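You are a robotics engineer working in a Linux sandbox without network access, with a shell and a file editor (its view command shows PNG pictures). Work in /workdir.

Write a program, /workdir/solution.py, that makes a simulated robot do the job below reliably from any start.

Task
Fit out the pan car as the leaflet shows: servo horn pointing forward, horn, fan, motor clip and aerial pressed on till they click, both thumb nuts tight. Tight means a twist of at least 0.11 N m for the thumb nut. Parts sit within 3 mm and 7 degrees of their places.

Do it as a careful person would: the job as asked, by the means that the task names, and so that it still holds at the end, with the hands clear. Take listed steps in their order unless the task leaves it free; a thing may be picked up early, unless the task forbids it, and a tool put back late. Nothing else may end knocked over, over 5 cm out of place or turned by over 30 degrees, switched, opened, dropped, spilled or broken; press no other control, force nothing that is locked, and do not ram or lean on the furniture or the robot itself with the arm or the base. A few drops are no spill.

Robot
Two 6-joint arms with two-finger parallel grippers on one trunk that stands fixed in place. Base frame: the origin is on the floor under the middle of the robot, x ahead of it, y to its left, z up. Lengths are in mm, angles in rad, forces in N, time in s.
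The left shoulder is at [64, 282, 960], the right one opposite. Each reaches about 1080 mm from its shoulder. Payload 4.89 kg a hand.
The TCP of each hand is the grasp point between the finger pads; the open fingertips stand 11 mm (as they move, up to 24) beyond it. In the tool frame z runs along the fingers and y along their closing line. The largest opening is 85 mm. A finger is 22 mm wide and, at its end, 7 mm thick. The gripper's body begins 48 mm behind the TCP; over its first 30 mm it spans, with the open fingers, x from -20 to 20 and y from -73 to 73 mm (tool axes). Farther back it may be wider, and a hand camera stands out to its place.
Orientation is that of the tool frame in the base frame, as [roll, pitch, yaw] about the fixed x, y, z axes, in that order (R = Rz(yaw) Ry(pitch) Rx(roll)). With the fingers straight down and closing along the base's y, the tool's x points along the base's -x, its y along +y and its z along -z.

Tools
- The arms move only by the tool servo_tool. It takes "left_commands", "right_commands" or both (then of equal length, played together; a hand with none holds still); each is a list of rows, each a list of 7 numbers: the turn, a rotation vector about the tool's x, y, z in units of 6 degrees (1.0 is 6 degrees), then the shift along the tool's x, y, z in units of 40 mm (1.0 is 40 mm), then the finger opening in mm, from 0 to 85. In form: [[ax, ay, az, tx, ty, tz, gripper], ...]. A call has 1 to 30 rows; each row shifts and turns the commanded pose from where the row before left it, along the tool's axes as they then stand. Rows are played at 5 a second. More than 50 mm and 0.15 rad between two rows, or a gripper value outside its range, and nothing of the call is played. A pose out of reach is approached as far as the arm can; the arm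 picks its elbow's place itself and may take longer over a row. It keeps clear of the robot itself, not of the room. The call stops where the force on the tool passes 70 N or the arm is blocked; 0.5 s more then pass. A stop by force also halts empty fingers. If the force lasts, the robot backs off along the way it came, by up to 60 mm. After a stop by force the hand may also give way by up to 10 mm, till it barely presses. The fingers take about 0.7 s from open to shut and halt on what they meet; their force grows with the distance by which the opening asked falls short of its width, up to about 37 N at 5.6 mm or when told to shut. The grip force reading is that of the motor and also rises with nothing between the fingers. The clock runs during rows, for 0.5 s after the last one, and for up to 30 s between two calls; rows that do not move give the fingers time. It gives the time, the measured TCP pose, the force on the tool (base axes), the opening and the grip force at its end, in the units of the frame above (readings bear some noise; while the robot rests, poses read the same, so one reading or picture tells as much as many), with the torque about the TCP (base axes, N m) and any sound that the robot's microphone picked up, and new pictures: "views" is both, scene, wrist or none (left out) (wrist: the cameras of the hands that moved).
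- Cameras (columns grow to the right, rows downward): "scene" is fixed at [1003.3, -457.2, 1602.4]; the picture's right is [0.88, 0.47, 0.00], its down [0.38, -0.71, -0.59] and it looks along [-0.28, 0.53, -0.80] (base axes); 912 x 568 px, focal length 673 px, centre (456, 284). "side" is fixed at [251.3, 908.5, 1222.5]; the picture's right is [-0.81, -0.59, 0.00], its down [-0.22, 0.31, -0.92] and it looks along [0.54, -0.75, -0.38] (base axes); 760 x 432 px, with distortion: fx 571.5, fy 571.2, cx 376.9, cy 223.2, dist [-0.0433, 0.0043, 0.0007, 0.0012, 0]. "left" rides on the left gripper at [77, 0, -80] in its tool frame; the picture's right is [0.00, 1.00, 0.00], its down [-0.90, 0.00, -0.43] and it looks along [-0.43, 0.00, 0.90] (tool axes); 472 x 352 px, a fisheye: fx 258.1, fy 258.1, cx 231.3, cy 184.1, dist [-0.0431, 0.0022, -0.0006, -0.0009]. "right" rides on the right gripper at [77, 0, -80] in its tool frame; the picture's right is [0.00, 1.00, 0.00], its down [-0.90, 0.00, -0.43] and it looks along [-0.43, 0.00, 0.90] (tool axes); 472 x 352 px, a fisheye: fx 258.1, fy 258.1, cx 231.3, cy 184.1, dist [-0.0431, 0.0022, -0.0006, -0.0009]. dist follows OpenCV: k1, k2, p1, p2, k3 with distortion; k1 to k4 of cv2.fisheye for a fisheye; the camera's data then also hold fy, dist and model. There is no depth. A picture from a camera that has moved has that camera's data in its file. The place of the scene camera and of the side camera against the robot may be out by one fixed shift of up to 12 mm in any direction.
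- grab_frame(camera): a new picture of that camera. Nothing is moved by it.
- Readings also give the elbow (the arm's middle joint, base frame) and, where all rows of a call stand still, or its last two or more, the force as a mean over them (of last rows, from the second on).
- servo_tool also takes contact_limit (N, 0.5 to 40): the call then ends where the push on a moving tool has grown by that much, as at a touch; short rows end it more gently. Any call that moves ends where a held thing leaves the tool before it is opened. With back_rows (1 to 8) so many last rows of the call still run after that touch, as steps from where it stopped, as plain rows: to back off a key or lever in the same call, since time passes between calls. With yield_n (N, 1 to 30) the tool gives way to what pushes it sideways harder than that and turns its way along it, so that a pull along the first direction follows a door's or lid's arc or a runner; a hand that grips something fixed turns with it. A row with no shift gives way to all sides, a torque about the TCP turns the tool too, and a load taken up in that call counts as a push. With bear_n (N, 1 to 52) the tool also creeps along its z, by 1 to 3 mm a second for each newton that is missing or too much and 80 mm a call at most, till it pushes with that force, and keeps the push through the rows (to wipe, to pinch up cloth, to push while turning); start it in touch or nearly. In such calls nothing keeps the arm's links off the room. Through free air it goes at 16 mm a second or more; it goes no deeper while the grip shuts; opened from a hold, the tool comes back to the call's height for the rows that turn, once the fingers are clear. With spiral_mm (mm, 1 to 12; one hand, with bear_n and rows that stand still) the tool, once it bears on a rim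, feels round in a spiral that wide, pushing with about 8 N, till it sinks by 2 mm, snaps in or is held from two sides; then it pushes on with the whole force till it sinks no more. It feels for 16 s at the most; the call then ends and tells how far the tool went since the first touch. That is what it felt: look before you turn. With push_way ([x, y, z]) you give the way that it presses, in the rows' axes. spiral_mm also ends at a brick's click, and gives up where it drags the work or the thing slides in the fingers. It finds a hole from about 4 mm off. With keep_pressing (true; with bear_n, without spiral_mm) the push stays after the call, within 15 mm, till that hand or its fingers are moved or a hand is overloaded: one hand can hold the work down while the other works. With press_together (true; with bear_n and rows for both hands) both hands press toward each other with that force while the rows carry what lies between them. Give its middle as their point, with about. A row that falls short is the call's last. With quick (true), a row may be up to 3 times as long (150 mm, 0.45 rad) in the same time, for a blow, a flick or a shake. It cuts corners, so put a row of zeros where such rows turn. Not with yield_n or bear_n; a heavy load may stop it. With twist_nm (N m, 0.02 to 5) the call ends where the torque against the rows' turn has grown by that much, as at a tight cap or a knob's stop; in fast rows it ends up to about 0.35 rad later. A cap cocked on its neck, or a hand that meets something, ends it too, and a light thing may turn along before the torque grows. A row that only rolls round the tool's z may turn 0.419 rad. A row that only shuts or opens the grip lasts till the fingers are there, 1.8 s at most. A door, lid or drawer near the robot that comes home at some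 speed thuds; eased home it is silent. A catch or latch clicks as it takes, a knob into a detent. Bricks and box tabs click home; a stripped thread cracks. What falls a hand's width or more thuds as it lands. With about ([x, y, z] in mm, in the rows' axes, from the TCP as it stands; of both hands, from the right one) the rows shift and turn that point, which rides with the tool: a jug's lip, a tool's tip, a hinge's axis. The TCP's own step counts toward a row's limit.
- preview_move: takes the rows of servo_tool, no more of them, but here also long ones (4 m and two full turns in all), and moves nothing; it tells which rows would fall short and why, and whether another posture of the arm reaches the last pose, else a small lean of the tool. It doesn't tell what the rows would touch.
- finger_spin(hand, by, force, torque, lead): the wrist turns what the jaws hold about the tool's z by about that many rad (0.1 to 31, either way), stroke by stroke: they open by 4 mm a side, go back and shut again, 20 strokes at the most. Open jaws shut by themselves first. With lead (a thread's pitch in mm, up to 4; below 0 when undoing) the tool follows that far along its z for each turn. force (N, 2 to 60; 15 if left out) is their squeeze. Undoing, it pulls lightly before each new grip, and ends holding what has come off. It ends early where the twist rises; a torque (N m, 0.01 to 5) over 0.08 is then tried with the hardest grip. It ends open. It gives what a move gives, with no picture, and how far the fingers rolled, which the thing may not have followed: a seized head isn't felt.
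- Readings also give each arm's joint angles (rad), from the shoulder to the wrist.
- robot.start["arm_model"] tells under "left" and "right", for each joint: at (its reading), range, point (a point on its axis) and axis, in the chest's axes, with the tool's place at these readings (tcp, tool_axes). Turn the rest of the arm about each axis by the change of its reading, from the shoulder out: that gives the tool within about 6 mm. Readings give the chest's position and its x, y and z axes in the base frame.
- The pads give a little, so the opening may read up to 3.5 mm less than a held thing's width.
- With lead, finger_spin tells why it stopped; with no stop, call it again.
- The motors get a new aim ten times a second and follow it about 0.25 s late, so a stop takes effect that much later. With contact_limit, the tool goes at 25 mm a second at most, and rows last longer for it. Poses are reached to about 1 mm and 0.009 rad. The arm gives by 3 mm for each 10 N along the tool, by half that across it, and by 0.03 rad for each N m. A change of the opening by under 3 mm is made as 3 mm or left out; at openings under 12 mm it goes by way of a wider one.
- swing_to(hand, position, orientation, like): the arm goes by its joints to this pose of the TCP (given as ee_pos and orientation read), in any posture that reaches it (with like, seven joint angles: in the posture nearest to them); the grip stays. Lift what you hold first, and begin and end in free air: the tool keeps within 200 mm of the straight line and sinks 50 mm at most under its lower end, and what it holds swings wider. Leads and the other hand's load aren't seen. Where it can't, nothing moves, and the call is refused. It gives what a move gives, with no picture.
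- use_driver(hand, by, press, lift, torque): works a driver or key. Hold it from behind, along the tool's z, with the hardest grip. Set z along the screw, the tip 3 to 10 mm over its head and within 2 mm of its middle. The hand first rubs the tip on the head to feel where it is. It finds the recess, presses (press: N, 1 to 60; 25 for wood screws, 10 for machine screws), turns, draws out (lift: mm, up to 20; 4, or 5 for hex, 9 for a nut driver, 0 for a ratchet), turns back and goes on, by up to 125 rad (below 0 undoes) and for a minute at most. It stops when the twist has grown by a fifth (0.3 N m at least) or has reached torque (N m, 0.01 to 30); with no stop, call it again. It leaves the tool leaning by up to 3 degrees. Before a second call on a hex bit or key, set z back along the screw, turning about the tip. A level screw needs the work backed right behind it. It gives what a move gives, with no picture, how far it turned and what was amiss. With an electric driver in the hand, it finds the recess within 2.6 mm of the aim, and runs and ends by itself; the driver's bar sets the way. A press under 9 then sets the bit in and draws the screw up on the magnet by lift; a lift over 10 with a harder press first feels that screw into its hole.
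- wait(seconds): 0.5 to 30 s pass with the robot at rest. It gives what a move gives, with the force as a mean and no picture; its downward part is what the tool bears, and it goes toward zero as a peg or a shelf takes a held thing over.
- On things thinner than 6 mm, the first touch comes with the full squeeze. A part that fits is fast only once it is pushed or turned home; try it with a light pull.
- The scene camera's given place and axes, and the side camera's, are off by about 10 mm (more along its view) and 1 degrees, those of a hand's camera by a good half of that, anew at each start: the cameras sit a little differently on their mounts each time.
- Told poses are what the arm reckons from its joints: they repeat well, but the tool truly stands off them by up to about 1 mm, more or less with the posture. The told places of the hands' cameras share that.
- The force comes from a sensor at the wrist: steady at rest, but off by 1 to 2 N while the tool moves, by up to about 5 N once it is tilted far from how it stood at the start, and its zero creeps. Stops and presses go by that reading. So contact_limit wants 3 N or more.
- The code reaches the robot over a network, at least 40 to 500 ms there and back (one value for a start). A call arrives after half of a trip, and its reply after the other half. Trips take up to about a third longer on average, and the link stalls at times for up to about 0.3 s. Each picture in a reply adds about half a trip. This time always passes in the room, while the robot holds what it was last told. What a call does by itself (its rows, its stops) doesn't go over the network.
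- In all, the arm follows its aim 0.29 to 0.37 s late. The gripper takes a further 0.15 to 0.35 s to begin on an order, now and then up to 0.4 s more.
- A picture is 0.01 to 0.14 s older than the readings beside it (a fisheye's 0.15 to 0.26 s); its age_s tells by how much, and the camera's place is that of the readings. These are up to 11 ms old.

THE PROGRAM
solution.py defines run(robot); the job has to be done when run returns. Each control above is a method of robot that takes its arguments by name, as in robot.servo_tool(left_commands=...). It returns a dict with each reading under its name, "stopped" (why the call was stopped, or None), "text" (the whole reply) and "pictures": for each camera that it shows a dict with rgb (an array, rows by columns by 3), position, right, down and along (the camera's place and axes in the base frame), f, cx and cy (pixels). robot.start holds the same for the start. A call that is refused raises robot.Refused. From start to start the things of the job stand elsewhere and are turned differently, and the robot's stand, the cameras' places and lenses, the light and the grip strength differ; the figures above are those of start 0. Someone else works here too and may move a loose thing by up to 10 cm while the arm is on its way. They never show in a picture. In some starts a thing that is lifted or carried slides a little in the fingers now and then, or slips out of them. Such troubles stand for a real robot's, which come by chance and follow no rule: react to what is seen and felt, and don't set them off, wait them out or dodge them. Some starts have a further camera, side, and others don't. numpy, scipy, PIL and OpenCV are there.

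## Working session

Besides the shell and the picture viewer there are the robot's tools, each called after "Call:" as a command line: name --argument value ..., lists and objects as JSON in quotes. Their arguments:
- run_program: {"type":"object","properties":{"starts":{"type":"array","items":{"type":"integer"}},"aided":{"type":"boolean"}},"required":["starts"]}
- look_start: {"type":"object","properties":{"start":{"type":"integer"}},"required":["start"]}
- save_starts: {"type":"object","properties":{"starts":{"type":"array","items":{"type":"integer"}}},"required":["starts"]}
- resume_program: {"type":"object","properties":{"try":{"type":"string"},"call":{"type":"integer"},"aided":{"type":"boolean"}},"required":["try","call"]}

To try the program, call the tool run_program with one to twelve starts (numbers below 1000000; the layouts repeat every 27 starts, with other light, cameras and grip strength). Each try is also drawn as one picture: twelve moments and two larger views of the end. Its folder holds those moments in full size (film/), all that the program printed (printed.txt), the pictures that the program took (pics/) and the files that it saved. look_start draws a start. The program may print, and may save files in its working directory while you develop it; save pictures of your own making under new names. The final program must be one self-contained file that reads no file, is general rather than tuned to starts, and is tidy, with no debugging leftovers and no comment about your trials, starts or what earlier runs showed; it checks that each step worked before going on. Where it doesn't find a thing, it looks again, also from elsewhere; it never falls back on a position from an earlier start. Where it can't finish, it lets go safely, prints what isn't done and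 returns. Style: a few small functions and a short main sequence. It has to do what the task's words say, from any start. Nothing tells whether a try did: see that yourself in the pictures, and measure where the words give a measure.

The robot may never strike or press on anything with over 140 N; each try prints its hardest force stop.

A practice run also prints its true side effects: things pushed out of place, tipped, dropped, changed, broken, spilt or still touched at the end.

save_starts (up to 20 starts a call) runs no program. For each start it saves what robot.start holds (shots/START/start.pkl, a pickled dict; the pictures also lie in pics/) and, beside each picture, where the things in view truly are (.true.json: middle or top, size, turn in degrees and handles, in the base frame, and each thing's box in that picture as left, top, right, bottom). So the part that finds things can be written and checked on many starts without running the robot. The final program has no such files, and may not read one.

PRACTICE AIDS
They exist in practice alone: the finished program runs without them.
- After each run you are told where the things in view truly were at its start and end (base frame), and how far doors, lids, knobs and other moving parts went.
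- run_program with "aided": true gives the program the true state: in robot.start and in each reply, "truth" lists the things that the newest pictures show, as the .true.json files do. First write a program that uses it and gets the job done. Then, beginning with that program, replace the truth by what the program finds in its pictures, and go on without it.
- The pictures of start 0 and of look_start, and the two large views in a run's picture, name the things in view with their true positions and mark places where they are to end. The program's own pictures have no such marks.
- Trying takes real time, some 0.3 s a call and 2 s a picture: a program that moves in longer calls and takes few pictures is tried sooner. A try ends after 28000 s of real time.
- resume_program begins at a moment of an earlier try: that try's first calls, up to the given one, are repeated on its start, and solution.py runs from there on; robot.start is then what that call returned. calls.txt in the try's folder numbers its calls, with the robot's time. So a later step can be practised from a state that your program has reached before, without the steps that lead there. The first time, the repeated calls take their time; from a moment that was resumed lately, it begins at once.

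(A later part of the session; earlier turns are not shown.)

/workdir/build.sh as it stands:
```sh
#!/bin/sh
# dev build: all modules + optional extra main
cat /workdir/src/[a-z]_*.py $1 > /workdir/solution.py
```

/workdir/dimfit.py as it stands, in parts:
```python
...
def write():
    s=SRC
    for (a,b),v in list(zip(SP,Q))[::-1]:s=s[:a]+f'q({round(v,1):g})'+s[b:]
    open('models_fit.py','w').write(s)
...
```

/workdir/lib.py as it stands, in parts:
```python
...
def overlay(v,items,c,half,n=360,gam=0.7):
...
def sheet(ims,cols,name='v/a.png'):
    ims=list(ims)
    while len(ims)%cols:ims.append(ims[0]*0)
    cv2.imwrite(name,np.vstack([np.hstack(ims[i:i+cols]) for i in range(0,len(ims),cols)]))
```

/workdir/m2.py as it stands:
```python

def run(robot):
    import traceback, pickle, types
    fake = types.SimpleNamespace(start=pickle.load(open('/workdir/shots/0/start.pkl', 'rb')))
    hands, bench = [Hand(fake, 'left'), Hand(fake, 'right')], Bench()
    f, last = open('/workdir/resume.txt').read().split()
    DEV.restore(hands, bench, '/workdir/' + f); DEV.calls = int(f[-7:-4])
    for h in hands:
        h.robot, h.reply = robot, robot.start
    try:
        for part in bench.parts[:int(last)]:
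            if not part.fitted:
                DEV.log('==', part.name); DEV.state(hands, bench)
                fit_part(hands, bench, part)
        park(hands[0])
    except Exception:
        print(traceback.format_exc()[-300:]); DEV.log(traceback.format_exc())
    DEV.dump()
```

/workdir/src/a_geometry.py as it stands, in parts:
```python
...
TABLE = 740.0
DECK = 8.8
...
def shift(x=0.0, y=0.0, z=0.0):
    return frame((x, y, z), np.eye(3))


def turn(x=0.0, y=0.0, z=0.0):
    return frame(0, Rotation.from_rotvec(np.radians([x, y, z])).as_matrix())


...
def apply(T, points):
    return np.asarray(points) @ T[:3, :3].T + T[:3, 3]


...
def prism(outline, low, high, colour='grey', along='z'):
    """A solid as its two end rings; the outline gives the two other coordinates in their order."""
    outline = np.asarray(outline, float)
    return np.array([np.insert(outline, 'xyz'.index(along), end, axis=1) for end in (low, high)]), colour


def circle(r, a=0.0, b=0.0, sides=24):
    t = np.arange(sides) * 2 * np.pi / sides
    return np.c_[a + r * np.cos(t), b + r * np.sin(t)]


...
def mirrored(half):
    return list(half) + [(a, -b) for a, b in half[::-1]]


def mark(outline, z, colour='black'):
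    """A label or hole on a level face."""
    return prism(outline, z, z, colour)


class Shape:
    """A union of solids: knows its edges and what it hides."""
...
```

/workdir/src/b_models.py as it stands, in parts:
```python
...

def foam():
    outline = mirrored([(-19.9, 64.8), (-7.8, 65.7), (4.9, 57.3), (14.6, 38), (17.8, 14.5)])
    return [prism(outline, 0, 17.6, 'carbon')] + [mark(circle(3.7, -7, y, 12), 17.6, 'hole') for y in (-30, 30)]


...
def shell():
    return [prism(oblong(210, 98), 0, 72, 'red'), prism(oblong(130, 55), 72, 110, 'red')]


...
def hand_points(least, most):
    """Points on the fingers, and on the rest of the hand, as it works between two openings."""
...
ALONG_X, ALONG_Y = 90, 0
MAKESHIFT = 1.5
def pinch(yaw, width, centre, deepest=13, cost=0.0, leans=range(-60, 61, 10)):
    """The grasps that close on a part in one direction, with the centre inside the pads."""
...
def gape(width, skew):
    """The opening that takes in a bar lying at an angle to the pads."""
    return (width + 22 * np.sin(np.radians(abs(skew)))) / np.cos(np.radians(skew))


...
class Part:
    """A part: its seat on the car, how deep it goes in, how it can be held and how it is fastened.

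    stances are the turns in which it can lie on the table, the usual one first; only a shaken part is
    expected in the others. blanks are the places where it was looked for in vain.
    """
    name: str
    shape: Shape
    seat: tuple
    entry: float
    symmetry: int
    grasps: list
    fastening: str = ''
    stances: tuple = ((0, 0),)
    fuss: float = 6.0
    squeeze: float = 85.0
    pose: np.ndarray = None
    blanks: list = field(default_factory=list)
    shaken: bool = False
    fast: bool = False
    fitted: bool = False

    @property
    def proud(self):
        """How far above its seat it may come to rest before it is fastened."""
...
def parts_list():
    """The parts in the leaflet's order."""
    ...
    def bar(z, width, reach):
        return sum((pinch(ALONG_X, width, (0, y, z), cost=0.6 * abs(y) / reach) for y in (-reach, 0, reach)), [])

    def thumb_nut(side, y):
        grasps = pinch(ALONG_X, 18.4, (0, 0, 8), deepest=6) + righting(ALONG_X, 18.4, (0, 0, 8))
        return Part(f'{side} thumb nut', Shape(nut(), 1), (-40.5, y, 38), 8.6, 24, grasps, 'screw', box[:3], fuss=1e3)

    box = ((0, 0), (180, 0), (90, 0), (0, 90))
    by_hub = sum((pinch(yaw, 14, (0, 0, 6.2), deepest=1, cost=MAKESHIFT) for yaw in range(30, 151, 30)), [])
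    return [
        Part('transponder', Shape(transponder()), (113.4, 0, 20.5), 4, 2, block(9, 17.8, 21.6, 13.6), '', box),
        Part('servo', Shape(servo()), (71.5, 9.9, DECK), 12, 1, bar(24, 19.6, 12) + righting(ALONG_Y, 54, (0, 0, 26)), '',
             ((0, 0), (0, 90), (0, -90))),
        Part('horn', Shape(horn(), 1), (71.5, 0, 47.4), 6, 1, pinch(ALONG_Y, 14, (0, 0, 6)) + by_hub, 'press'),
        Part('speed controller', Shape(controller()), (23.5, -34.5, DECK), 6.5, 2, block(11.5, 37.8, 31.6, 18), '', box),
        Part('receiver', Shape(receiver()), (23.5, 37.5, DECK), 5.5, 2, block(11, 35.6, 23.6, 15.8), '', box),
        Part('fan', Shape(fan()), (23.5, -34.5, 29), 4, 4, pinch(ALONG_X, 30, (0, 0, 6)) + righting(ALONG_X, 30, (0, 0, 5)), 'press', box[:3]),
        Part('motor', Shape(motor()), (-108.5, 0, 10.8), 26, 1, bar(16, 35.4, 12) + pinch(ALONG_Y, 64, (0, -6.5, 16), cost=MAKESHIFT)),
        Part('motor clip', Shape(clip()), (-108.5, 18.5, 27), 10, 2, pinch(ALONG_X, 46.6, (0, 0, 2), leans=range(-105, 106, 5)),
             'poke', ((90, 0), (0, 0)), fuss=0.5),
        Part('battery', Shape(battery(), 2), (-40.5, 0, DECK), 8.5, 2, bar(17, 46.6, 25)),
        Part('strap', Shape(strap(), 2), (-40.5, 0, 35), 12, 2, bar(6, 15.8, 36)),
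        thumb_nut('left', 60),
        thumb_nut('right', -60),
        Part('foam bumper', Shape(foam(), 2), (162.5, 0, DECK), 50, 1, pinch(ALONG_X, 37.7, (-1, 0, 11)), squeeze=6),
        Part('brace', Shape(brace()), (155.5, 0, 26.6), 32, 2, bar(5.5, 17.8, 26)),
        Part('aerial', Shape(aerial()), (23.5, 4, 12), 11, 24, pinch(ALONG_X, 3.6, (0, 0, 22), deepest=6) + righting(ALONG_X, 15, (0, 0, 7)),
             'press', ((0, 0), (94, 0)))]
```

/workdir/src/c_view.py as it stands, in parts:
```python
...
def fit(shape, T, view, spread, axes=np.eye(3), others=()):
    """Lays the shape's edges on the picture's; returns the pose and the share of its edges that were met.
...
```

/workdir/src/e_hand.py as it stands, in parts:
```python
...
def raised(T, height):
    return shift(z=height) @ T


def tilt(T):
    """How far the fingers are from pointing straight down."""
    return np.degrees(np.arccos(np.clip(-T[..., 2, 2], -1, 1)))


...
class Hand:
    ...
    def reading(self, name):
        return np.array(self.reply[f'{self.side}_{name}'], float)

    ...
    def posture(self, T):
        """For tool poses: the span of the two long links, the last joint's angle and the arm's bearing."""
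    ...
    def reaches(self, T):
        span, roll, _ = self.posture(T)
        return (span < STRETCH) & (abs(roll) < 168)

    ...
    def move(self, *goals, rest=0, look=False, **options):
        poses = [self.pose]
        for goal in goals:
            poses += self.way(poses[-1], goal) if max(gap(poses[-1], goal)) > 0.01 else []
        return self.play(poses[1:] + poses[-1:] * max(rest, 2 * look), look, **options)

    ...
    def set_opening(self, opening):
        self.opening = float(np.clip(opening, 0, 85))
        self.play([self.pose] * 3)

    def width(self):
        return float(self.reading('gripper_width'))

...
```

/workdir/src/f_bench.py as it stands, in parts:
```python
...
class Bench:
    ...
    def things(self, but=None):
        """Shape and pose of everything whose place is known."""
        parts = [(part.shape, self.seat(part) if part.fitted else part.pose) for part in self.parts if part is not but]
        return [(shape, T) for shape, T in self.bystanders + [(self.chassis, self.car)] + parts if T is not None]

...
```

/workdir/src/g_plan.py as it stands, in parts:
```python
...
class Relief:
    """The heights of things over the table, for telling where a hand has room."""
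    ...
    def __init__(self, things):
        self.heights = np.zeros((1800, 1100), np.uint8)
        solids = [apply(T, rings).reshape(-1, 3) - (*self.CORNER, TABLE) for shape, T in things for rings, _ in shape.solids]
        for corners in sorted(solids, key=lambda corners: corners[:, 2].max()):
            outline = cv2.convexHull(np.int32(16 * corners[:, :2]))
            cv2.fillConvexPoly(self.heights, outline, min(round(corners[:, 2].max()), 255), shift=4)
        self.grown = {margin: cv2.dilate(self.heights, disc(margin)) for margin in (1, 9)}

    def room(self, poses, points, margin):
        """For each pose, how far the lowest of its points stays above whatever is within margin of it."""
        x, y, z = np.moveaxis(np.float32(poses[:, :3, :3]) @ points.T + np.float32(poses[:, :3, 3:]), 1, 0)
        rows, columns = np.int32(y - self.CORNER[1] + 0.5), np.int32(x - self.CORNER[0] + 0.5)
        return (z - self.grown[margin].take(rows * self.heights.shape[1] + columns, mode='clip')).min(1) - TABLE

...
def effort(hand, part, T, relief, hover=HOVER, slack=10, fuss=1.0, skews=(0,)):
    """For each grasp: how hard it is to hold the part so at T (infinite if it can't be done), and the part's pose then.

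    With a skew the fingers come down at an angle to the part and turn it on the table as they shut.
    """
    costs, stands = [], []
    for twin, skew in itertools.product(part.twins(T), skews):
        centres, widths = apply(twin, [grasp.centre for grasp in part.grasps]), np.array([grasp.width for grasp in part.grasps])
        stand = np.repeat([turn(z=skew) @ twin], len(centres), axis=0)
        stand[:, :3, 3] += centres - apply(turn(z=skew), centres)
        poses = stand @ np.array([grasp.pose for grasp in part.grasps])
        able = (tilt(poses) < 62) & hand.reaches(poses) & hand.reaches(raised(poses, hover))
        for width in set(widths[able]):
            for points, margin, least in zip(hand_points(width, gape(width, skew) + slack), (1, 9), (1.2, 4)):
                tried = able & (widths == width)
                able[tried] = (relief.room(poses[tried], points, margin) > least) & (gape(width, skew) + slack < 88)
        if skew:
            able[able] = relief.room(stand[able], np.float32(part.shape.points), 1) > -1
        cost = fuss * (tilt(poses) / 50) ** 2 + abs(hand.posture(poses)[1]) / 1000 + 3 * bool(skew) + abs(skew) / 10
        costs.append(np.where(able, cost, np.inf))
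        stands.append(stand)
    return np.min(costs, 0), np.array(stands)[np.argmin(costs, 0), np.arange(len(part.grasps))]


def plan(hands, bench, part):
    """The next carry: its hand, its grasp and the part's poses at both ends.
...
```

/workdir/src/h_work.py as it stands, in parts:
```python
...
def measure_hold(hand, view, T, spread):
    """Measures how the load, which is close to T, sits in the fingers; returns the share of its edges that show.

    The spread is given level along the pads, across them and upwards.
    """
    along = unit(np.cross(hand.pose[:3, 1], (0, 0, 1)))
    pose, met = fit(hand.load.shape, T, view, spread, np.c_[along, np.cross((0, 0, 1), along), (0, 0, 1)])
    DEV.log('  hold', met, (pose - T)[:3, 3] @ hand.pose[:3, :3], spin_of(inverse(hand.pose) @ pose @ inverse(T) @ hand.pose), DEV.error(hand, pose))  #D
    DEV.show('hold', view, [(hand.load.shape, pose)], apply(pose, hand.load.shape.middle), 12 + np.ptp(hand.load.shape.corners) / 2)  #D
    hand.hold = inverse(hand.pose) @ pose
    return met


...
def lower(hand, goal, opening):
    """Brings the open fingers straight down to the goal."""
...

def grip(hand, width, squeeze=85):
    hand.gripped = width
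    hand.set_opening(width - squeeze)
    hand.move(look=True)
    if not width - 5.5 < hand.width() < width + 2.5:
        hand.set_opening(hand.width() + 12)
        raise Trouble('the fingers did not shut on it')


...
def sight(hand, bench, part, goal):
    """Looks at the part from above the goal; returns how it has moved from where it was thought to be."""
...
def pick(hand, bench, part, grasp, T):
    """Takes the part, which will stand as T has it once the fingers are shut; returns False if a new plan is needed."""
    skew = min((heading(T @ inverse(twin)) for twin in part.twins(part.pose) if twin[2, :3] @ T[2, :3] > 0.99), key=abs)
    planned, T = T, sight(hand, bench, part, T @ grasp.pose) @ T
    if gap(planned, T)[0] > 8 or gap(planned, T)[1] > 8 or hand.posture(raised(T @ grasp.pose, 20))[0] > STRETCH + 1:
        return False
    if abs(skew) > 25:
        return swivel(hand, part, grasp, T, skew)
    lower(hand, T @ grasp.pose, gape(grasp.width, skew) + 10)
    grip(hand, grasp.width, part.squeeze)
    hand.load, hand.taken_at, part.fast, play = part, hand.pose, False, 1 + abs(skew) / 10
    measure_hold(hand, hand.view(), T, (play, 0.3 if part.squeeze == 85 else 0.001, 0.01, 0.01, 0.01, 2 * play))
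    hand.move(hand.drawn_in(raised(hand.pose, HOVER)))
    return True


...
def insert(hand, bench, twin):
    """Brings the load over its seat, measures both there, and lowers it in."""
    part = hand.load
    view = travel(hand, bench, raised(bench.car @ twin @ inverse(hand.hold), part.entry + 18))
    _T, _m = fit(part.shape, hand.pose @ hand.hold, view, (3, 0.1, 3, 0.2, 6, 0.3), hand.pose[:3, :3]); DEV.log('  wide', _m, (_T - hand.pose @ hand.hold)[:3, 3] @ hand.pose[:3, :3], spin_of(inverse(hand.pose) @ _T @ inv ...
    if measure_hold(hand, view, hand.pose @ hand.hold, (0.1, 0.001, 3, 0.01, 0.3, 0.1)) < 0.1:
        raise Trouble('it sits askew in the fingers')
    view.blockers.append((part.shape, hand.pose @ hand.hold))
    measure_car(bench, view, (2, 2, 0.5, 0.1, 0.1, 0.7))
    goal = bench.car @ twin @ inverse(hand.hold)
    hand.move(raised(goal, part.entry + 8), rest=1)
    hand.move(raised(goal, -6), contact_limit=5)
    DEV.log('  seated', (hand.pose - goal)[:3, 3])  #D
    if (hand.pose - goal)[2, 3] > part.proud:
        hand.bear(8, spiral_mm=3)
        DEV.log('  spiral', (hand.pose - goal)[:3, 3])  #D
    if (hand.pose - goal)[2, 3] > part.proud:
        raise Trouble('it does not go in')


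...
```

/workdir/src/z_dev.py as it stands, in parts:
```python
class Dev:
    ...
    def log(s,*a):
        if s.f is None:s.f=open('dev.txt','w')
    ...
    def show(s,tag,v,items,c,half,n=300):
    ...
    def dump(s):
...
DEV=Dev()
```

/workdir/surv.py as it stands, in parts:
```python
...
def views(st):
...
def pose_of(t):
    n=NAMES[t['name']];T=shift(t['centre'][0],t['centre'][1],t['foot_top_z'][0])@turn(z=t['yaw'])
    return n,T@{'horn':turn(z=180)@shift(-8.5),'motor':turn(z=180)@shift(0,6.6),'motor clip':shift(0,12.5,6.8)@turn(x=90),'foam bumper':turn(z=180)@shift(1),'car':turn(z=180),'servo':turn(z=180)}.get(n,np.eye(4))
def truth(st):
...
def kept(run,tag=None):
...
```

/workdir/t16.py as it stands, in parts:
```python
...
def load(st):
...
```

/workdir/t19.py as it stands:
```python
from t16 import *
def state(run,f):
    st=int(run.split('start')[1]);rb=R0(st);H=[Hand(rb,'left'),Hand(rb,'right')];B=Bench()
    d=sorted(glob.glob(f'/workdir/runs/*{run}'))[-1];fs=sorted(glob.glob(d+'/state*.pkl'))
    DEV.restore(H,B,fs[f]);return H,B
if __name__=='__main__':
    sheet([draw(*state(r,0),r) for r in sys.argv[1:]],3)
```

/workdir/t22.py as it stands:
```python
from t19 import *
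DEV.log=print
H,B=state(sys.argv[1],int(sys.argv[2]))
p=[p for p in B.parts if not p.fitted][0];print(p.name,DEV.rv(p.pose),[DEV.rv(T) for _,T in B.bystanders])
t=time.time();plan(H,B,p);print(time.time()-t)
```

View /workdir/runs/018_start1/film.png

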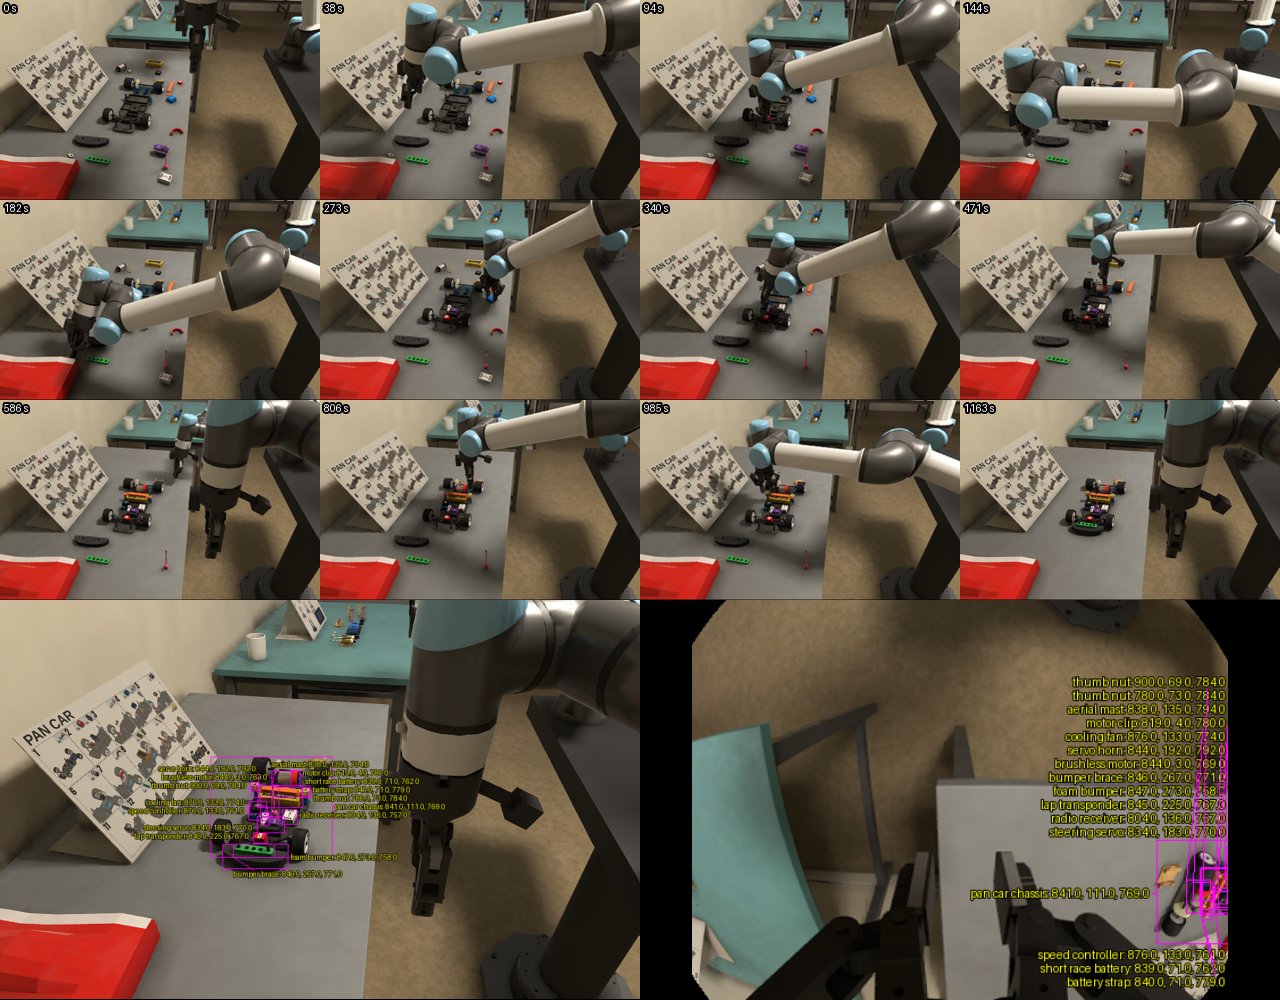

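```bash
cd /workdir; sed -n '/== foam/,$p' runs/018_start9/dev.txt | sed 's/  */ /g; s/the commanded pose.*//' | cut -c1-170 | sed -n '5,9p;17,22p;44,62p'; for s in 1 7; do echo; sed -n '/== foam/,/== brace/p' runs/018_start$s/dev.txt | sed 's/  */ /g; s/the commanded pose.*//; s/stops so far.*N//' | cut -c1-150 | tail -n +7 | head -14; done; python3 - <<'E'
import pickle
v=[x for x in pickle.load(open('runs/018_start9/views.pkl','rb')) if x['tag']!='survey']
print([(i,x['tag']) for i,x in enumerate(v)][-22:])
E
```

```text
 seen 0.45 [-0.65 1.3 -0. 0. 0. -0.58] truth off (tool) [-0.6 0.5 -0.2]
 #285 t993.7 l 4 at [871.6 376. 805. ] err [-0. -0.6 0.1] F [-0.5 -0.2 0.3] w 47.9 
 #286 t995.0 l 2 at [871.4 376. 784.9] err [-0.2 -0.6 -0. ] F [-0.1 -0.4 0.7] w 47.9 
 #287 t996.6 l 2 {'contact_limit': 8} at [871.6 375.8 765.2] err [-0. -0.8 0.3] F [-0.1 -0.2 0.2] w 47.9 
 #288 t999.0 l 3 at [871.5 376.3 765.2] err [-0.1 -0.3 0.3] F [-0.2 0. -0.4] w 33.3 STOP stopped in row 3 (left hand): the held thing left the tool; 
 seen 0.44 [-0.38 0.65 -0. 0. -0. -0.77] truth off (tool) [-0.3 0.1 -0.2]
 #292 t1014.1 l 4 at [869.5 375.8 804.4] err [-0.6 0. -0.5] F [-0.2 -0.2 0.4] w 47.9 
 #293 t1015.3 l 2 at [869.2 375.7 785. ] err [-0.9 -0.1 0.1] F [-0.2 0.1 0.5] w 47.9 
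 #294 t1016.9 l 2 {'contact_limit': 8} at [869.5 375.8 764.7] err [-0.6 0. -0.2] F [0.4 0.3 0.6] w 47.9 
 #295 t1018.8 l 3 at [869.5 375.8 765.2] err [-0.6 0. 0.3] F [0.1 0.1 1. ] w 31.7 
 #296 t1020.0 l 2 at [869.5 375.8 765.2] err [-0.6 0. 0.3] F [0.1 0.1 0.8] w 32.0 
 #308 t1057.5 l 4 at [869.2 376.3 805. ] err [-0.7 0.4 0.1] F [0.4 0.5 0.3] w 48.5 
 #309 t1058.7 l 2 at [869.3 376.2 785.1] err [-0.6 0.3 0.2] F [0.5 0. 0.5] w 48.5 
 #310 t1060.3 l 2 {'contact_limit': 8} at [869.6 376. 765.4] err [-0.3 0.1 0.5] F [ 0. -0.1 0.2] w 48.5 
 #311 t1062.2 l 3 at [869.4 376.2 766. ] err [-0.5 0.3 1.1] F [0.1 0.1 2.2] w 32.3 
 #312 t1063.4 l 2 at [869.4 376.2 766. ] err [-0.5 0.3 1.1] F [0. 0.1 2. ] w 32.3 
 hold 0.16 [ 0.98 -0. -0. ] [-0. 0. -3.99] truth off (tool) [-1.2 0.8 -0.2]
 #313 t1065.0 l 3 at [869.2 376.3 810.4] err [-0.5 0.3 0. ] F [ 0.3 0.3 -0.4] w 32.3 
 #314 t1070.0 l 21 at [844.3 277.2 843.1] err [-0.1 0.2 0.2] F [0.2 0.8 0.2] w 32.3 
 wide 0.22 [-1.52 -0.01 6.65] [-0.02 -5.59 0.28]
 hold 0.14 [-0.02 -0. 0.8 ] [-0. -0.02 -0. ] truth off (tool) [-1.8 0.1 -0.4]
 car 0.41 [ 0.4 0.16 -0.18 0.03 0.06 -0.12]
 #315 t1072.1 l 3 at [844.4 277.2 833.1] err [-0.2 -0.2 -0.3] F [0.5 0.3 0.5] w 32.3 
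 #316 t1073.8 l 3 {'contact_limit': 5} at [845.3 276.8 821.2] err [ 0.7 -0.6 51.8] F [0.5 0.6 0.8] w 32.3 STOP stopped in row 2 (left hand): touch; 
 seated [ 0. 0. 45.85]
 #317 t1075.8 l 8 {'bear_n': 8, 'spiral_mm': 3} at [844.4 278.1 811.1] err [ -0.2 0.7 -10.1] F [-0.2 2.3 0.2] w 32.3 STOP the left tool went since the first touch: [-0.5,
 spiral [-0.16 0.71 35.75]
 TROUBLE foam bumper it does not go in
 #318 t1077.2 l 3 at [844.4 277.6 850.2] err [ 0. -0.5 0.2] F [0.7 0.9 0.3] w 32.7 
 #319 t1081.8 l 19 at [870.3 375.9 783.2] err [ 0.4 -0. 0.3] F [0. 0.6 1. ] w 32.7 

 #315 t1075.9 l 2 at [962.1 352.8 785.2] err [ 0. -0.4 0.3] F [0.2 0.8 0.9] w 48.3 
 #316 t1077.5 l 2 {'contact_limit': 8} at [961.8 352.7 764.8] err [-0.3 -0.5 -0.1] F [0.1 0.3 0.9] w 48.3 
 #317 t1079.4 l 3 at [961.9 353. 765.5] err [-0.2 -0.2 0.6] F [0.4 0.4 2.4] w 32.8 
 #318 t1080.6 l 2 at [961.9 353. 765.5] err [-0.2 -0.2 0.6] F [0.4 0.6 2.4] w 32.8 
 hold 0.14 [-2.01 -0. 0. ] [0. 0. 2.89] truth off (tool) [ 1. -0.2 -0.2]
 #319 t1082.1 l 3 at [961.7 353. 810.6] err [-0.3 -0.1 0.4] F [-0.2 0. 0.6] w 32.8 
 #320 t1084.7 l 9 at [845.3 275.4 841.4] err [-0.4 0.6 -0.4] F [-0.1 0.5 0.5] w 32.8 
 wide 0.18 [-0.57 -0.02 2.21] [ 0.03 -1.97 -0.11]
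 hold 0.14 [-0.01 -0. 1.57] [ 0. -0.02 0. ] truth off (tool) [ 1.6 -0.1 -1.3]
 car 0.39 [-0.46 -0.49 -0.17 0.09 -0.08 -0.22]
 #321 t1086.7 l 3 at [846.8 274.4 833. ] err [-0. 0.1 -0.4] F [-0.2 0.4 0.9] w 32.8 
 #322 t1088.3 l 3 {'contact_limit': 5} at [847.4 275. 821.5] err [ 0.6 0.7 52.1] F [-0.2 1.4 0.4] w 32.8 STOP  | stopped in row 2 (left hand): touch; 
 seated [ 0. 0. 46.1]
 #323 t1096.0 l 8 {'bear_n': 8, 'spiral_mm': 3} at [847.3 275.1 773.8] err [ 0.5 0.8 -47.7] F [0.2 0. 1.5] w 38.0 STOP the left tool went since the fi

 #243 t883.2 l 2 at [819.6 581.7 784.4] err [ 0.2 -0.5 -0.5] F [-0.4 0.3 -0.1] w 48.4 
 #244 t884.7 l 2 {'contact_limit': 8} at [819.8 582. 764.7] err [ 0.4 -0.2 -0.2] F [0.2 0.4 0.3] w 48.4 
 #245 t886.5 l 3 at [819.8 582. 765.1] err [ 0.4 -0.2 0.2] F [-0.2 0.4 1.7] w 32.3 
 #246 t887.7 l 2 at [819.8 582. 765.1] err [ 0.4 -0.2 0.2] F [-0.2 0.6 1.8] w 32.3 
 hold 0.13 [-0.33 -0. -0. ] [ 0. -0. 0.55] truth off (tool) [-0.1 0.2 -0.2]
 #247 t889.2 l 3 at [819.6 581.9 810. ] err [ 0. -0.2 0. ] F [0.2 1.4 0. ] w 32.3 
 #248 t895.8 l 29 at [883. 400.7 841.5] err [ 0.1 -0.4 -0.5] F [-0.7 1.6 0.2] w 32.3 
 wide 0.23 [-4.88 0. 9.69] [-0.01 -8.23 0.06]
 hold 0.14 [-0.02 -0. 0.16] [ 0. -0.09 0.02] truth off (tool) [-0.6 0.2 0.4]
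 car 0.4 [-0.21 1.21 0.12 0.1 0.01 -0.25]
 #249 t897.8 l 3 at [882.2 400.6 831.4] err [-0.2 -0.2 -0.8] F [0. 0.6 0.1] w 32.3 
 #250 t901.2 l 3 {'contact_limit': 5} at [882.4 400.6 772.8] err [-0. -0.2 4.6] F [-0.4 1.5 0.5] w 37.2 STOP stopped in row 3 (left hand): touch; 
 seated [ 0. 0. -1.42]
 #251 t903.0 l 3 at [882.6 401.1 773.2] err [0.2 0.3 0.4] F [-0.3 2.9 1.2] w 41.2 
[(81, 'check'), (82, 'seen'), (83, 'again'), (84, 'seen'), (85, 'again'), (86, 'seen'), (87, 'again'), (88, 'seen'), (89, 'hold'), (90, 'hold'), (91, 'car'), (92, 'again'), (93, 'seen'), (94, 'again'), (95, 'seen'), (96, 'hold'), (97, 'hold'), (98, 'car'), (99, 'car'), (100, 'seen'), (101, 'again'), (102, 'seen')]
```

```bash
cd /workdir; export OMP_NUM_THREADS=1; cat > t23.py <<'E'
from surv import *
K=[v for v in kept('018_start9') if v.k['tag']!='survey'];p=[p for p in parts_list() if 'foam' in p.name][0];ims=[]
for i in (88,89,90):
    v=K[i];T=v.k['poses'][0];c=apply(T,p.shape.middle)
    ims+=[overlay(v,[],c,72,500,0.55),overlay(v,[(p.shape,T)],c,72,500,0.55)]
sheet(ims[::2]+ims[1::2],3)
E
python3 t23.py; sed -n '/== foam/,/== brace/p' runs/018_start1/dev.txt | grep "#323" | cut -c100-600;  sed -n '/== foam/,$p' runs/018_start9/dev.txt | grep "#317" | cut -c100-600
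```

```text
 [0.2 0.  1.5] w 38.0 STOP the left tool went since the first touch: [0.0, 0.2, -42.4] | stops so far: 2, the hardest at 70 N | stopped in row 8 (left hand): it sank and bears again, or is held from two sides; the commanded pose is now the measured one
 [-0.2  2.3  0.2] w 32.3 STOP the left tool went since the first touch: [-0.5, 0.0, -3.0] | stopped in row 6 (left hand): the held thing left the tool; the commanded pose is now the measured one
```

View /workdir/v/a.png

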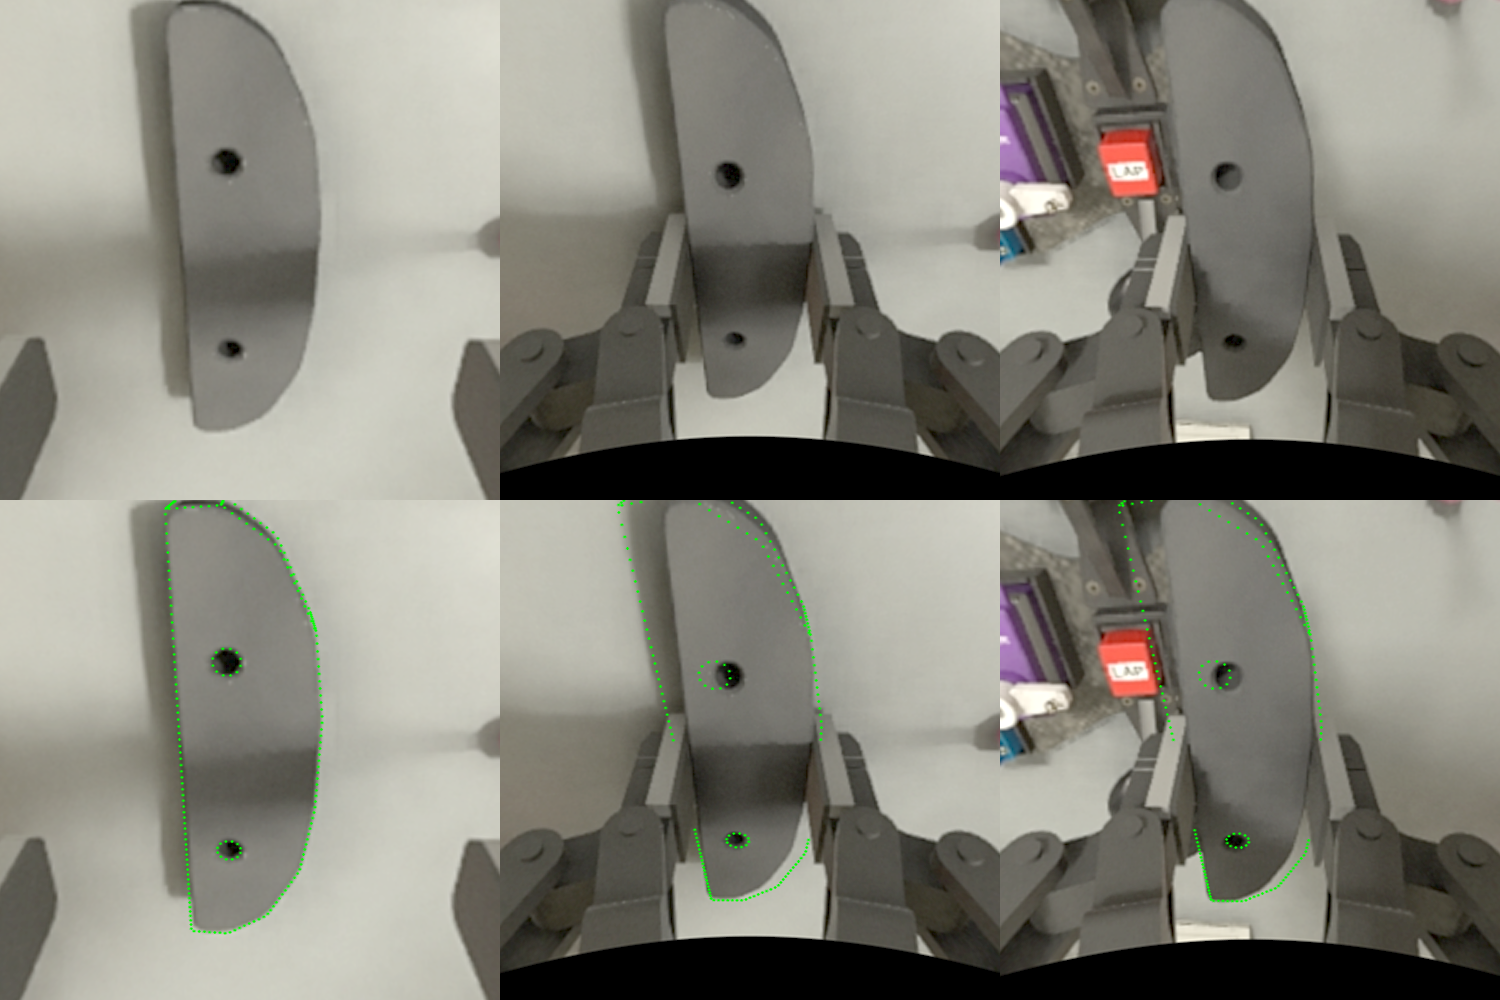

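```bash
cd /workdir; for d in 015_start22 016_start18; do sed -n '/== foam/,/== brace/p' runs/$d/dev.txt | sed 's/  */ /g; s/the commanded pose.*//' | cut -c1-170 | tail -n +6 | head -19; echo; done; ls runs/015_start22 | grep -v "^o"
```

```text
 #228 t879.0 l 4 at [654.5 342.3 805.9] err [0.6 0.6 1. ] F [ 0. -0.3 1.1] w 48.3 
 #229 t880.3 l 2 at [654.5 342.5 785.6] err [0.6 0.8 0.7] F [ 0.1 -0.4 1.2] w 48.3 
 #230 t881.9 l 2 {'contact_limit': 8} at [654.6 342.5 765.3] err [0.7 0.8 0.4] F [ 0.2 -0.6 1. ] w 48.3 
 #231 t884.1 l 3 at [654.3 342.3 766.4] err [0.4 0.6 1.5] F [-2.4 -1.3 9. ] w 23.4 
 #232 t886.0 l 5 at [654.3 342.4 810.4] err [0.4 0.7 0.5] F [ 0.3 -0.5 0. ] w 23.4 
 hold 0.06 [ 1.01 -0.18 0.01] [-0.02 -0.01 -2.22]
 #233 t892.4 l 27 at [858.5 289.7 833.7] err [ 1.1 -0.1 -0.8] F [ 0. -0.3 0.8] w 23.4 
 hold 0.07 [ 1.3 -0.01 0.01] [-0. 0.07 -0.13]
 car 0.35 [ 0.67 -1.3 0.1 -0. 0.07 0.05]
 #234 t894.4 l 3 at [859.7 290.6 826.3] err [-0.2 0.3 -0.1] F [ 0. -0.4 0.8] w 23.4 
 #235 t895.6 l 3 {'contact_limit': 5} at [860.6 290.9 824.3] err [ 0.7 0.6 55.9] F [-0.2 -0.5 2.2] w 23.4 STOP stopped in row 1 (left hand): touch; 
 seated [ 0.22 0.17 49.9 -0. 0. -0. ]
 #236 t897.5 l 3 at [860.6 290.9 824.4] err [0.7 0.6 0.1] F [-0.3 -0.6 1. ] w 41.6 
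 #237 t898.7 l 2 at [860.2 291. 834.1] err [ 0.3 0.7 -0.2] F [ 0.4 -0.1 0.7] w 41.6 
 #238 t900.6 l 5 at [859.9 290.3 869.2] err [-0. -0. -0.1] F [-0.2 -0.3 0.8] w 85.0 
 car 0.32 [-0.3 0.05 -0.51 -0.04 0.1 -0.06]
 CHECK foam bumper 0.29 [-0.59 0.28 -0.47 -1.41 0.21 -0.25]
== brace

 #263 t929.8 l 2 {'contact_limit': 8} at [859.6 139.7 781. ] err [-0.1 -0.1 -0.5] F [0.6 1. 0. ] w 56.5 
 #264 t931.8 l 3 at [859.6 139.6 781.2] err [-0.1 -0.2 -0.3] F [1.4 0.3 0.2] w 47.2 
 #265 t932.9 l 2 at [859.6 139.6 781.2] err [-0.1 -0.2 -0.3] F [1.2 0.5 0.3] w 47.2 
 slide [ 58.35 -18.55 -0.33]
 #266 t936.3 l 12 at [918.2 121.5 781.1] err [ 0.1 0.3 -0.1] F [-1.9 1.3 -0.7] w 47.2 
 #267 t938.1 l 3 at [918.2 121.5 781.2] err [0.1 0.3 0. ] F [ 0.5 0.6 -0.5] w 56.5 
 #268 t939.5 l 3 at [918.5 121.3 826.2] err [0.4 0.1 0. ] F [ 0.7 0.8 -0.6] w 56.5 
 #269 t941.6 l 4 at [918.4 121.3 826.4] err [0.3 0.1 0.2] F [ 0.4 0.8 -0.5] w 85.3 
 car 0.38 [-0.11 1.4 0.09 0.01 0.08 0.04]
 car 0.38 [ 0.01 -0.02 0.13 0.01 0.03 0.04]
 plan foam bumper 0.13 left tilts 0.0 0.38 grasp [-1. 0. 24.93] to [940.86 323.12 750.31]
 #270 t946.1 l 13 at [912.1 403.4 810.6] err [-0.4 0.6 0.7] F [ 0.8 0.8 -0.2] w 85.3 
 find foam bumper [0.26 0.17 0.09 0.13 0.11 0.5 ] [912.38 402.47 740. 0. -0. 80.07]
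 seen 0.5 [-1.38 0.08 0. -0. -0. -0.08] truth off (tool) [-0.9 -0.3 -0.2]
 #271 t949.4 l 4 at [911.6 401.9 805. ] err [-0.6 0.4 0.1] F [ 0.9 0.8 -0.4] w 48.2 
 #272 t950.5 l 2 at [911.7 402.2 785.3] err [-0.5 0.7 0.4] F [0.7 0.4 0.1] w 48.2 
 #273 t952.1 l 2 {'contact_limit': 8} at [911.8 401.8 764.5] err [-0.4 0.3 -0.4] F [ 0.7 0.6 -0.1] w 48.2 
 #274 t953.9 l 3 at [911.9 401.9 765. ] err [-0.3 0.4 0.1] F [1. 0.6 0.9] w 34.9 
 #275 t955.1 l 2 at [911.9 401.9 765. ] err [-0.3 0.4 0.1] F [0.7 0.7 1.1] w 34.9 

calls.txt
dev.txt
film
film.png
pics
printed.txt
solution.py
state183.pkl
state211.pkl
state226.pkl
state238.pkl
state250.pkl
views.pkl
```

```bash
cd /workdir; ls runs/018_start9 | grep state | tail -2; python3 - <<'E'
s=open('m2.py').read()
a=s.index("    try:");
s=s[:a]+'''    try:
        part=bench.parts[12];hand=hands[0];R=DEV.log
        _,grasp,T,goal=plan(hands,bench,part)
        for steps in ([34.7],[34.7],[31.7],[38,35],[38,35,32],[38,35,32,29],[28],[28],[25],[0]):
            T=sight(hand,bench,part,T@grasp.pose)@T
            lower(hand,T@grasp.pose,48);out=[]
            for o in steps:
                try:hand.set_opening(o)
                except Trouble as e:out.append('STOP')
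                out.append((hand.width(),float(hand.reading('finger_force'))))
            try:
                hand.move(rest=5);out.append((hand.width(),float(hand.reading('finger_force'))))
                hand.move(raised(hand.pose,10),rest=2);f0=hand.reading('force')[2];out.append(('up',hand.width(),float(hand.reading('finger_force'))))
                hand.move(raised(hand.pose,-12.5),rest=3);out.append(('push',round(float(hand.reading('force')[2]-f0),1)))
            except Trouble as e:out.append(str(e)[25:60])
            print(steps,out)
            hand.set_opening(48);hand.move(raised(hand.pose,45))
    except Exception:
        print(traceback.format_exc()[-300:]); DEV.log(traceback.format_exc())
    DEV.dump()
'''
open('m3.py','w').write(s)
E
f=$(ls runs/018_start9/state*.pkl | tail -1); echo "$f 15" > resume.txt; cat resume.txt; ./build.sh m3.py
```

```text
state239.pkl
state283.pkl
runs/018_start9/state283.pkl 15
```

Call:
resume_program --try "runs/018_start9" --call 283

```text
start 9: the program ran to its end; ended at 1182 s after 104 calls; force stops 0; side effects: none; picture: runs/019_start9/film.png
truly, at the start (base frame, mm): pan car chassis middle [845.0, 116.0, 769.0], turned -90.0 degrees; steering servo middle [669.0, 238.0, 761.0], turned 29.0 degrees; radio receiver middle [653.0, 387.0, 748.0], turned 84.0 degrees; speed controller middle [660.0, -159.0, 752.0], turned -138.0 degrees; lap transponder middle [664.0, 39.0, 747.0], turned 23.0 degrees; short race battery middle [964.0, -120.0, 752.0], turned 82.0 degrees; battery strap middle [897.0, -313.0, 745.0], turned -15.0 degrees; foam bumper middle [871.0, 377.0, 749.0], turned 19.0 degrees; bumper brace middle [1005.0, 105.0, 744.0], turned -4.0 degrees; brushless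 motor middle [652.0, -56.0, 758.0], turned 178.0 degrees; servo horn middle [797.0, 497.0, 745.0], turned -82.0 degrees; cooling fan middle [666.0, 150.0, 745.0], turned 119.0 degrees; motor clip middle [804.0, -243.0, 747.0], turned -68.0 degrees; aerial mast middle [790.0, 350.0, 782.0], turned -95.0 degrees; thumb nut middle [892.0, -201.0, 746.0], turned 13.0 degrees; thumb nut middle [727.0, -232.0, 746.0], turned -106.0 degrees
truly, at the end (base frame, mm): pan car chassis middle [844.0, 116.0, 769.0], turned -90.0 degrees; steering servo middle [834.0, 187.0, 770.0], turned -90.0 degrees; radio receiver middle [806.0, 140.0, 757.0], turned 90.0 degrees; speed controller middle [878.0, 139.0, 761.0], turned -90.0 degrees; lap transponder middle [844.0, 230.0, 767.0], turned 90.0 degrees; short race battery middle [844.0, 75.0, 762.0], turned 90.0 degrees; battery strap middle [844.0, 76.0, 779.0], turned -90.0 degrees; foam bumper middle [873.0, 377.0, 749.0], turned 17.0 degrees; bumper brace middle [1005.0, 105.0, 744.0], turned -4.0 degrees; brushless motor middle [849.0, 7.0, 769.0], turned -90.0 degrees; servo horn middle [844.0, 195.0, 792.0], turned -89.0 degrees; cooling fan middle [878.0, 139.0, 774.0], turned 90.0 degrees; motor clip middle [825.0, 7.0, 780.0], turned 89.0 degrees; aerial mast middle [790.0, 350.0, 782.0], turned -95.0 degrees; thumb nut middle [784.0, 75.0, 784.0], turned 28.0 degrees; thumb nut middle [904.0, 75.0, 784.0], turned -67.0 degrees
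[34.7] [(34.0, 1.7), (34.0, 2.7), ('up', 34.0, 2.5), ('push', 3.5)]
[34.7] [(34.3, 2.3), (34.3, 1.9), ('up', 34.3, 1.5), 'nd): the held thing left the tool; ']
[31.7] ['STOP', (36.3, 1.5), (32.3, 3.5), ('up', 32.3, 3.7), ('push', 4.0)]
[38, 35] [(38.3, 0.0), (34.6, 1.3), (34.6, 2.3), ('up', 34.6, 1.4), ('push', 4.2)]
[38, 35, 32] [(38.3, 0.0), (34.3, 1.7), 'STOP', (33.3, 3.3), 'nd): the held thing left the tool; ']
[38, 35, 32, 29] [(38.3, 0.0), (34.3, 2.4), 'STOP', (33.3, 3.0), 'STOP', (38.9, 0.1), (29.7, 6.4), ('up', 29.7, 5.6), 'nd): the held thing left the tool; ']
[28] [(30.0, 6.7), (30.0, 6.0), ('up', 30.0, 5.7), ('push', 6.4)]
[28] [(30.0, 6.7), (30.0, 5.9), ('up', 30.0, 6.3), ('push', 6.0)]
[25] [(27.7, 11.7), (27.7, 10.6), ('up', 27.7, 10.2), ('push', 6.5)]
[0] [(23.1, 37.2), (23.1, 36.7), ('up', 23.1, 36.6), ('push', 6.1)]
```

```bash
cd /workdir; export OMP_NUM_THREADS=1; python3 - <<'E'
def sub(f,a,b):
    s=open(f).read();assert s.count(a)==1,(f,a,s.count(a));open(f,'w').write(s.replace(a,b))
f='src/b_models.py'
sub(f," + by_hub, 'press'),",", 'press'),")
sub(f,"    by_hub = sum((pinch(yaw, 14, (0, 0, 6.2), deepest=1, cost=MAKESHIFT) for yaw in range(30, 151, 30)), [])\n","")
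sub(f,'''def foam():
    outline = mirrored([(-19.9, 64.8), (-7.8, 65.7), (4.9, 57.3), (14.6, 38), (17.8, 14.5)])
    return [prism(outline, 0, 17.6, 'carbon')] + [mark(circle(3.7, -7, y, 12), 17.6, 'hole') for y in (-30, 30)]
''','''def foam(squash=1.0):
    outline = mirrored([(-12.9, 64.8), (-0.8, 65.7), (11.9, 57.3), (21.6, 38), (24.8, 14.5)])
    solids = [prism(outline, 0, 17.6, 'carbon')] + [mark(circle(3.7, 0, y, 12), 17.6, 'hole') for y in (-30, 30)]
    return [(rings * (squash, 1, 1), colour) for rings, colour in solids]
''')
sub(f,"""(162.5, 0, DECK), 50, 1, pinch(ALONG_X, 37.7, (-1, 0, 11)), squeeze=6),""","""(155.5, 0, DECK), 50, 1, pinch(ALONG_X, 37.7, (6, 0, 11)),
             squashed=Shape(foam(0.8), 2), shut_to=28),""")
sub(f,"    squeeze: float = 85.0\n","    squashed: Shape = None\n    shut_to: float = 0.0\n")
sub(f,"""    expected in the others. blanks""","""    expected in the others. A soft part is squashed by fingers that shut to shut_to. blanks""")
sub(f,"""A soft part is squashed by fingers that shut to shut_to. blanks are the places where it was looked for in vain.""","""A soft part is squashed by fingers that shut to shut_to.
    blanks are the places where it was looked for in vain.""")
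f='src/h_work.py'
sub(f,'''def grip(hand, width, squeeze=85):
    hand.gripped = width
    hand.set_opening(width - squeeze)
    hand.move(look=True)
    if not width - 5.5 < hand.width() < width + 2.5:''','''def grip(hand, width, shut_to=0):
    hand.gripped = width
    hand.set_opening(shut_to)
    hand.move(look=True)
    if not (shut_to + 0.6 if shut_to else max(width - 5.5, 0.6)) < hand.width() < width + 2.5:''')
sub(f,"grip(hand, grasp.width, part.squeeze)","grip(hand, grasp.width, part.shut_to)")
sub(f,"(play, 0.3 if part.squeeze == 85 else 0.001, 0.01, 0.01, 0.01, 2 * play))","(play, 1 if part.squashed else 0.3, 0.01, 0.01, 0.01, 2 * play))")
sub(f,"pose, met = fit(hand.load.shape, T, view,","pose, met = fit(hand.load.squashed or hand.load.shape, T, view,")
sub(f,"DEV.show('hold', view, [(hand.load.shape, pose)]","DEV.show('hold', view, [(hand.load.squashed or hand.load.shape, pose)]")
sub(f,"    _T, _m = fit(part.shape,","    _T, _m = fit(part.squashed or part.shape,")
f='src/g_plan.py'
sub(f,"for margin in (1, 9)}","for margin in (1, 3, 9)}")
sub(f,'''        for width in set(widths[able]):
            for points, margin, least in zip(hand_points(width, gape(width, skew) + slack), (1, 9), (1.2, 4)):
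                tried = able & (widths == width)
                able[tried] = (relief.room(poses[tried], points, margin) > least) & (gape(width, skew) + slack < 88)
        if skew:
            able[able] = relief.room(stand[able], np.float32(part.shape.points), 1) > -1
        cost = fuss * (tilt(poses) / 50) ** 2 + abs(hand.posture(poses)[1]) / 1000 + 3 * bool(skew) + abs(skew) / 10
''','''        able &= gape(widths, skew) + slack < 88
        cost = fuss * (tilt(poses) / 50) ** 2 + abs(hand.posture(poses)[1]) / 1000 + 3 * bool(skew) + abs(skew) / 10
        for width in set(widths[able]):
            (fingers, bulk), tried = hand_points(width, gape(width, skew) + slack), widths == width
            able[able & tried] = relief.room(poses[able & tried], fingers, 1) > 1.2
            able[able & tried] = relief.room(poses[able & tried], bulk, 3) > 3
            cost[able & tried] += 6 * (relief.room(poses[able & tried], bulk, 9) < 4)
        if skew:
            able[able] = relief.room(stand[able], np.float32(part.shape.points), 1) > -1
''')
sub('surv.py',"'foam bumper':turn(z=180)@shift(1)","'foam bumper':turn(z=180)@shift(-6)")
E
python3 t22.py 018_start1 2; grep -n "route" src/g_plan.py | head -3
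```

```text
horn [1001.29  425.59  740.      0.     -0.    -31.14] [array([1074.,  104.,  740.,    0.,    0.,   -3.]), array([1146.,  572.,  740.,    0.,    0.,    4.]), array([ 782., -116.,  740.,    0.,    0.,    0.])]
106:def route(hand, bench, goal):Traceback (most recent call last):
  File "/workdir/t22.py", line 5, in <module>
    t=time.time();plan(H,B,p);print(time.time()-t)
                  ~~~~^^^^^^^
  File "src", line 1020, in plan
lib.Trouble: no grasp reaches it
```

```bash
cd /workdir; export OMP_NUM_THREADS=1; cat > t24.py <<'E'
from t19 import *
H,B=state(sys.argv[1],int(sys.argv[2]))
p=[p for p in B.parts if not p.fitted][0];rel=Relief(B.things(but=p));h=H[0]
for g in p.grasps:
    P=p.pose@g.pose
    if abs(g.cost-1/3.5)<1e-3 or abs(g.cost-1/5)<1e-3:
        if h.reaches(P) and h.reaches(raised(P,45)):
            f,b=hand_points(g.width,g.width+10);w=apply(P,b)
            z=w[:,2]-TABLE-rel.grown[3][np.int32(w[:,1]+700),np.int32(w[:,0]-400)]
            print(round(tilt(P)),round(h.posture(P)[1]),rel.room(P[None],f,1),rel.room(P[None],b,3),rel.room(P[None],b,9),b[z.argmin()],w[z.argmin()])
E
python3 t24.py 018_start1 2 | head -14; python3 - <<'E'
import sys;sys.path.insert(0,'/workdir')
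from surv import *
K=kept('018_start1','again');v=K[0]
from t19 import state
H,B=state('018_start1',2);sh=Shape(shell(),3)
sheet([overlay(v,[(sh,B.bystanders[1][1])],(1020,470,760),170,700,0.6)],1)
E
```

```text
60 -31 [-3.28] [-58.87] [-62.18] [ 14.    18.   -16.52] [976.06 461.86 753.13]
60 -31 [-4.03] [-59.62] [-59.62] [ 14.    18.   -16.52] [977.18 461.19 752.38]
50 -37 [-2.11] [-51.98] [-51.98] [ 14.    18.   -16.52] [977.65 460.9  760.02]
50 -37 [-3.07] [-52.94] [-52.94] [ 14.    18.   -16.52] [978.63 460.31 759.06]
40 -40 [-1.06] [-45.51] [-45.51] [ 14.    18.   -16.52] [980.23 459.34 766.49]
40 -40 [-2.21] [-46.66] [-46.66] [ 14.    29.   -16.52] [986.75 468.26 765.34]
30 -41 [-0.17] [-39.66] [-39.66] [ 14.    29.   -16.52] [989.43 466.64 772.34]
30 -41 [-1.46] [-40.96] [-40.96] [ 14.    29.   -16.52] [990.07 466.25 771.04]
20 -42 [0.91] [-34.61] [-34.61] [ 14.    29.   -16.52] [993.75 464.03 777.39]
20 -42 [-0.49] [-36.02] [-36.02] [ 14.    29.   -16.52] [994.19 463.76 775.98]
10 -41 [2.15] [-30.52] [-30.52] [ 14.    29.   -16.52] [998.76 461.   781.48]
10 -41 [0.67] [-31.99] [-31.99] [ 14.    29.   -16.52] [998.98 460.87 780.01]
10 139 [2.15] [-30.52] [-30.52] [-14.   -29.   -16.52] [998.76 461.   781.48]
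10 139 [0.67] [-31.99] [-31.99] [-14.   -29.   -16.52] [998.98 460.87 780.01]
```

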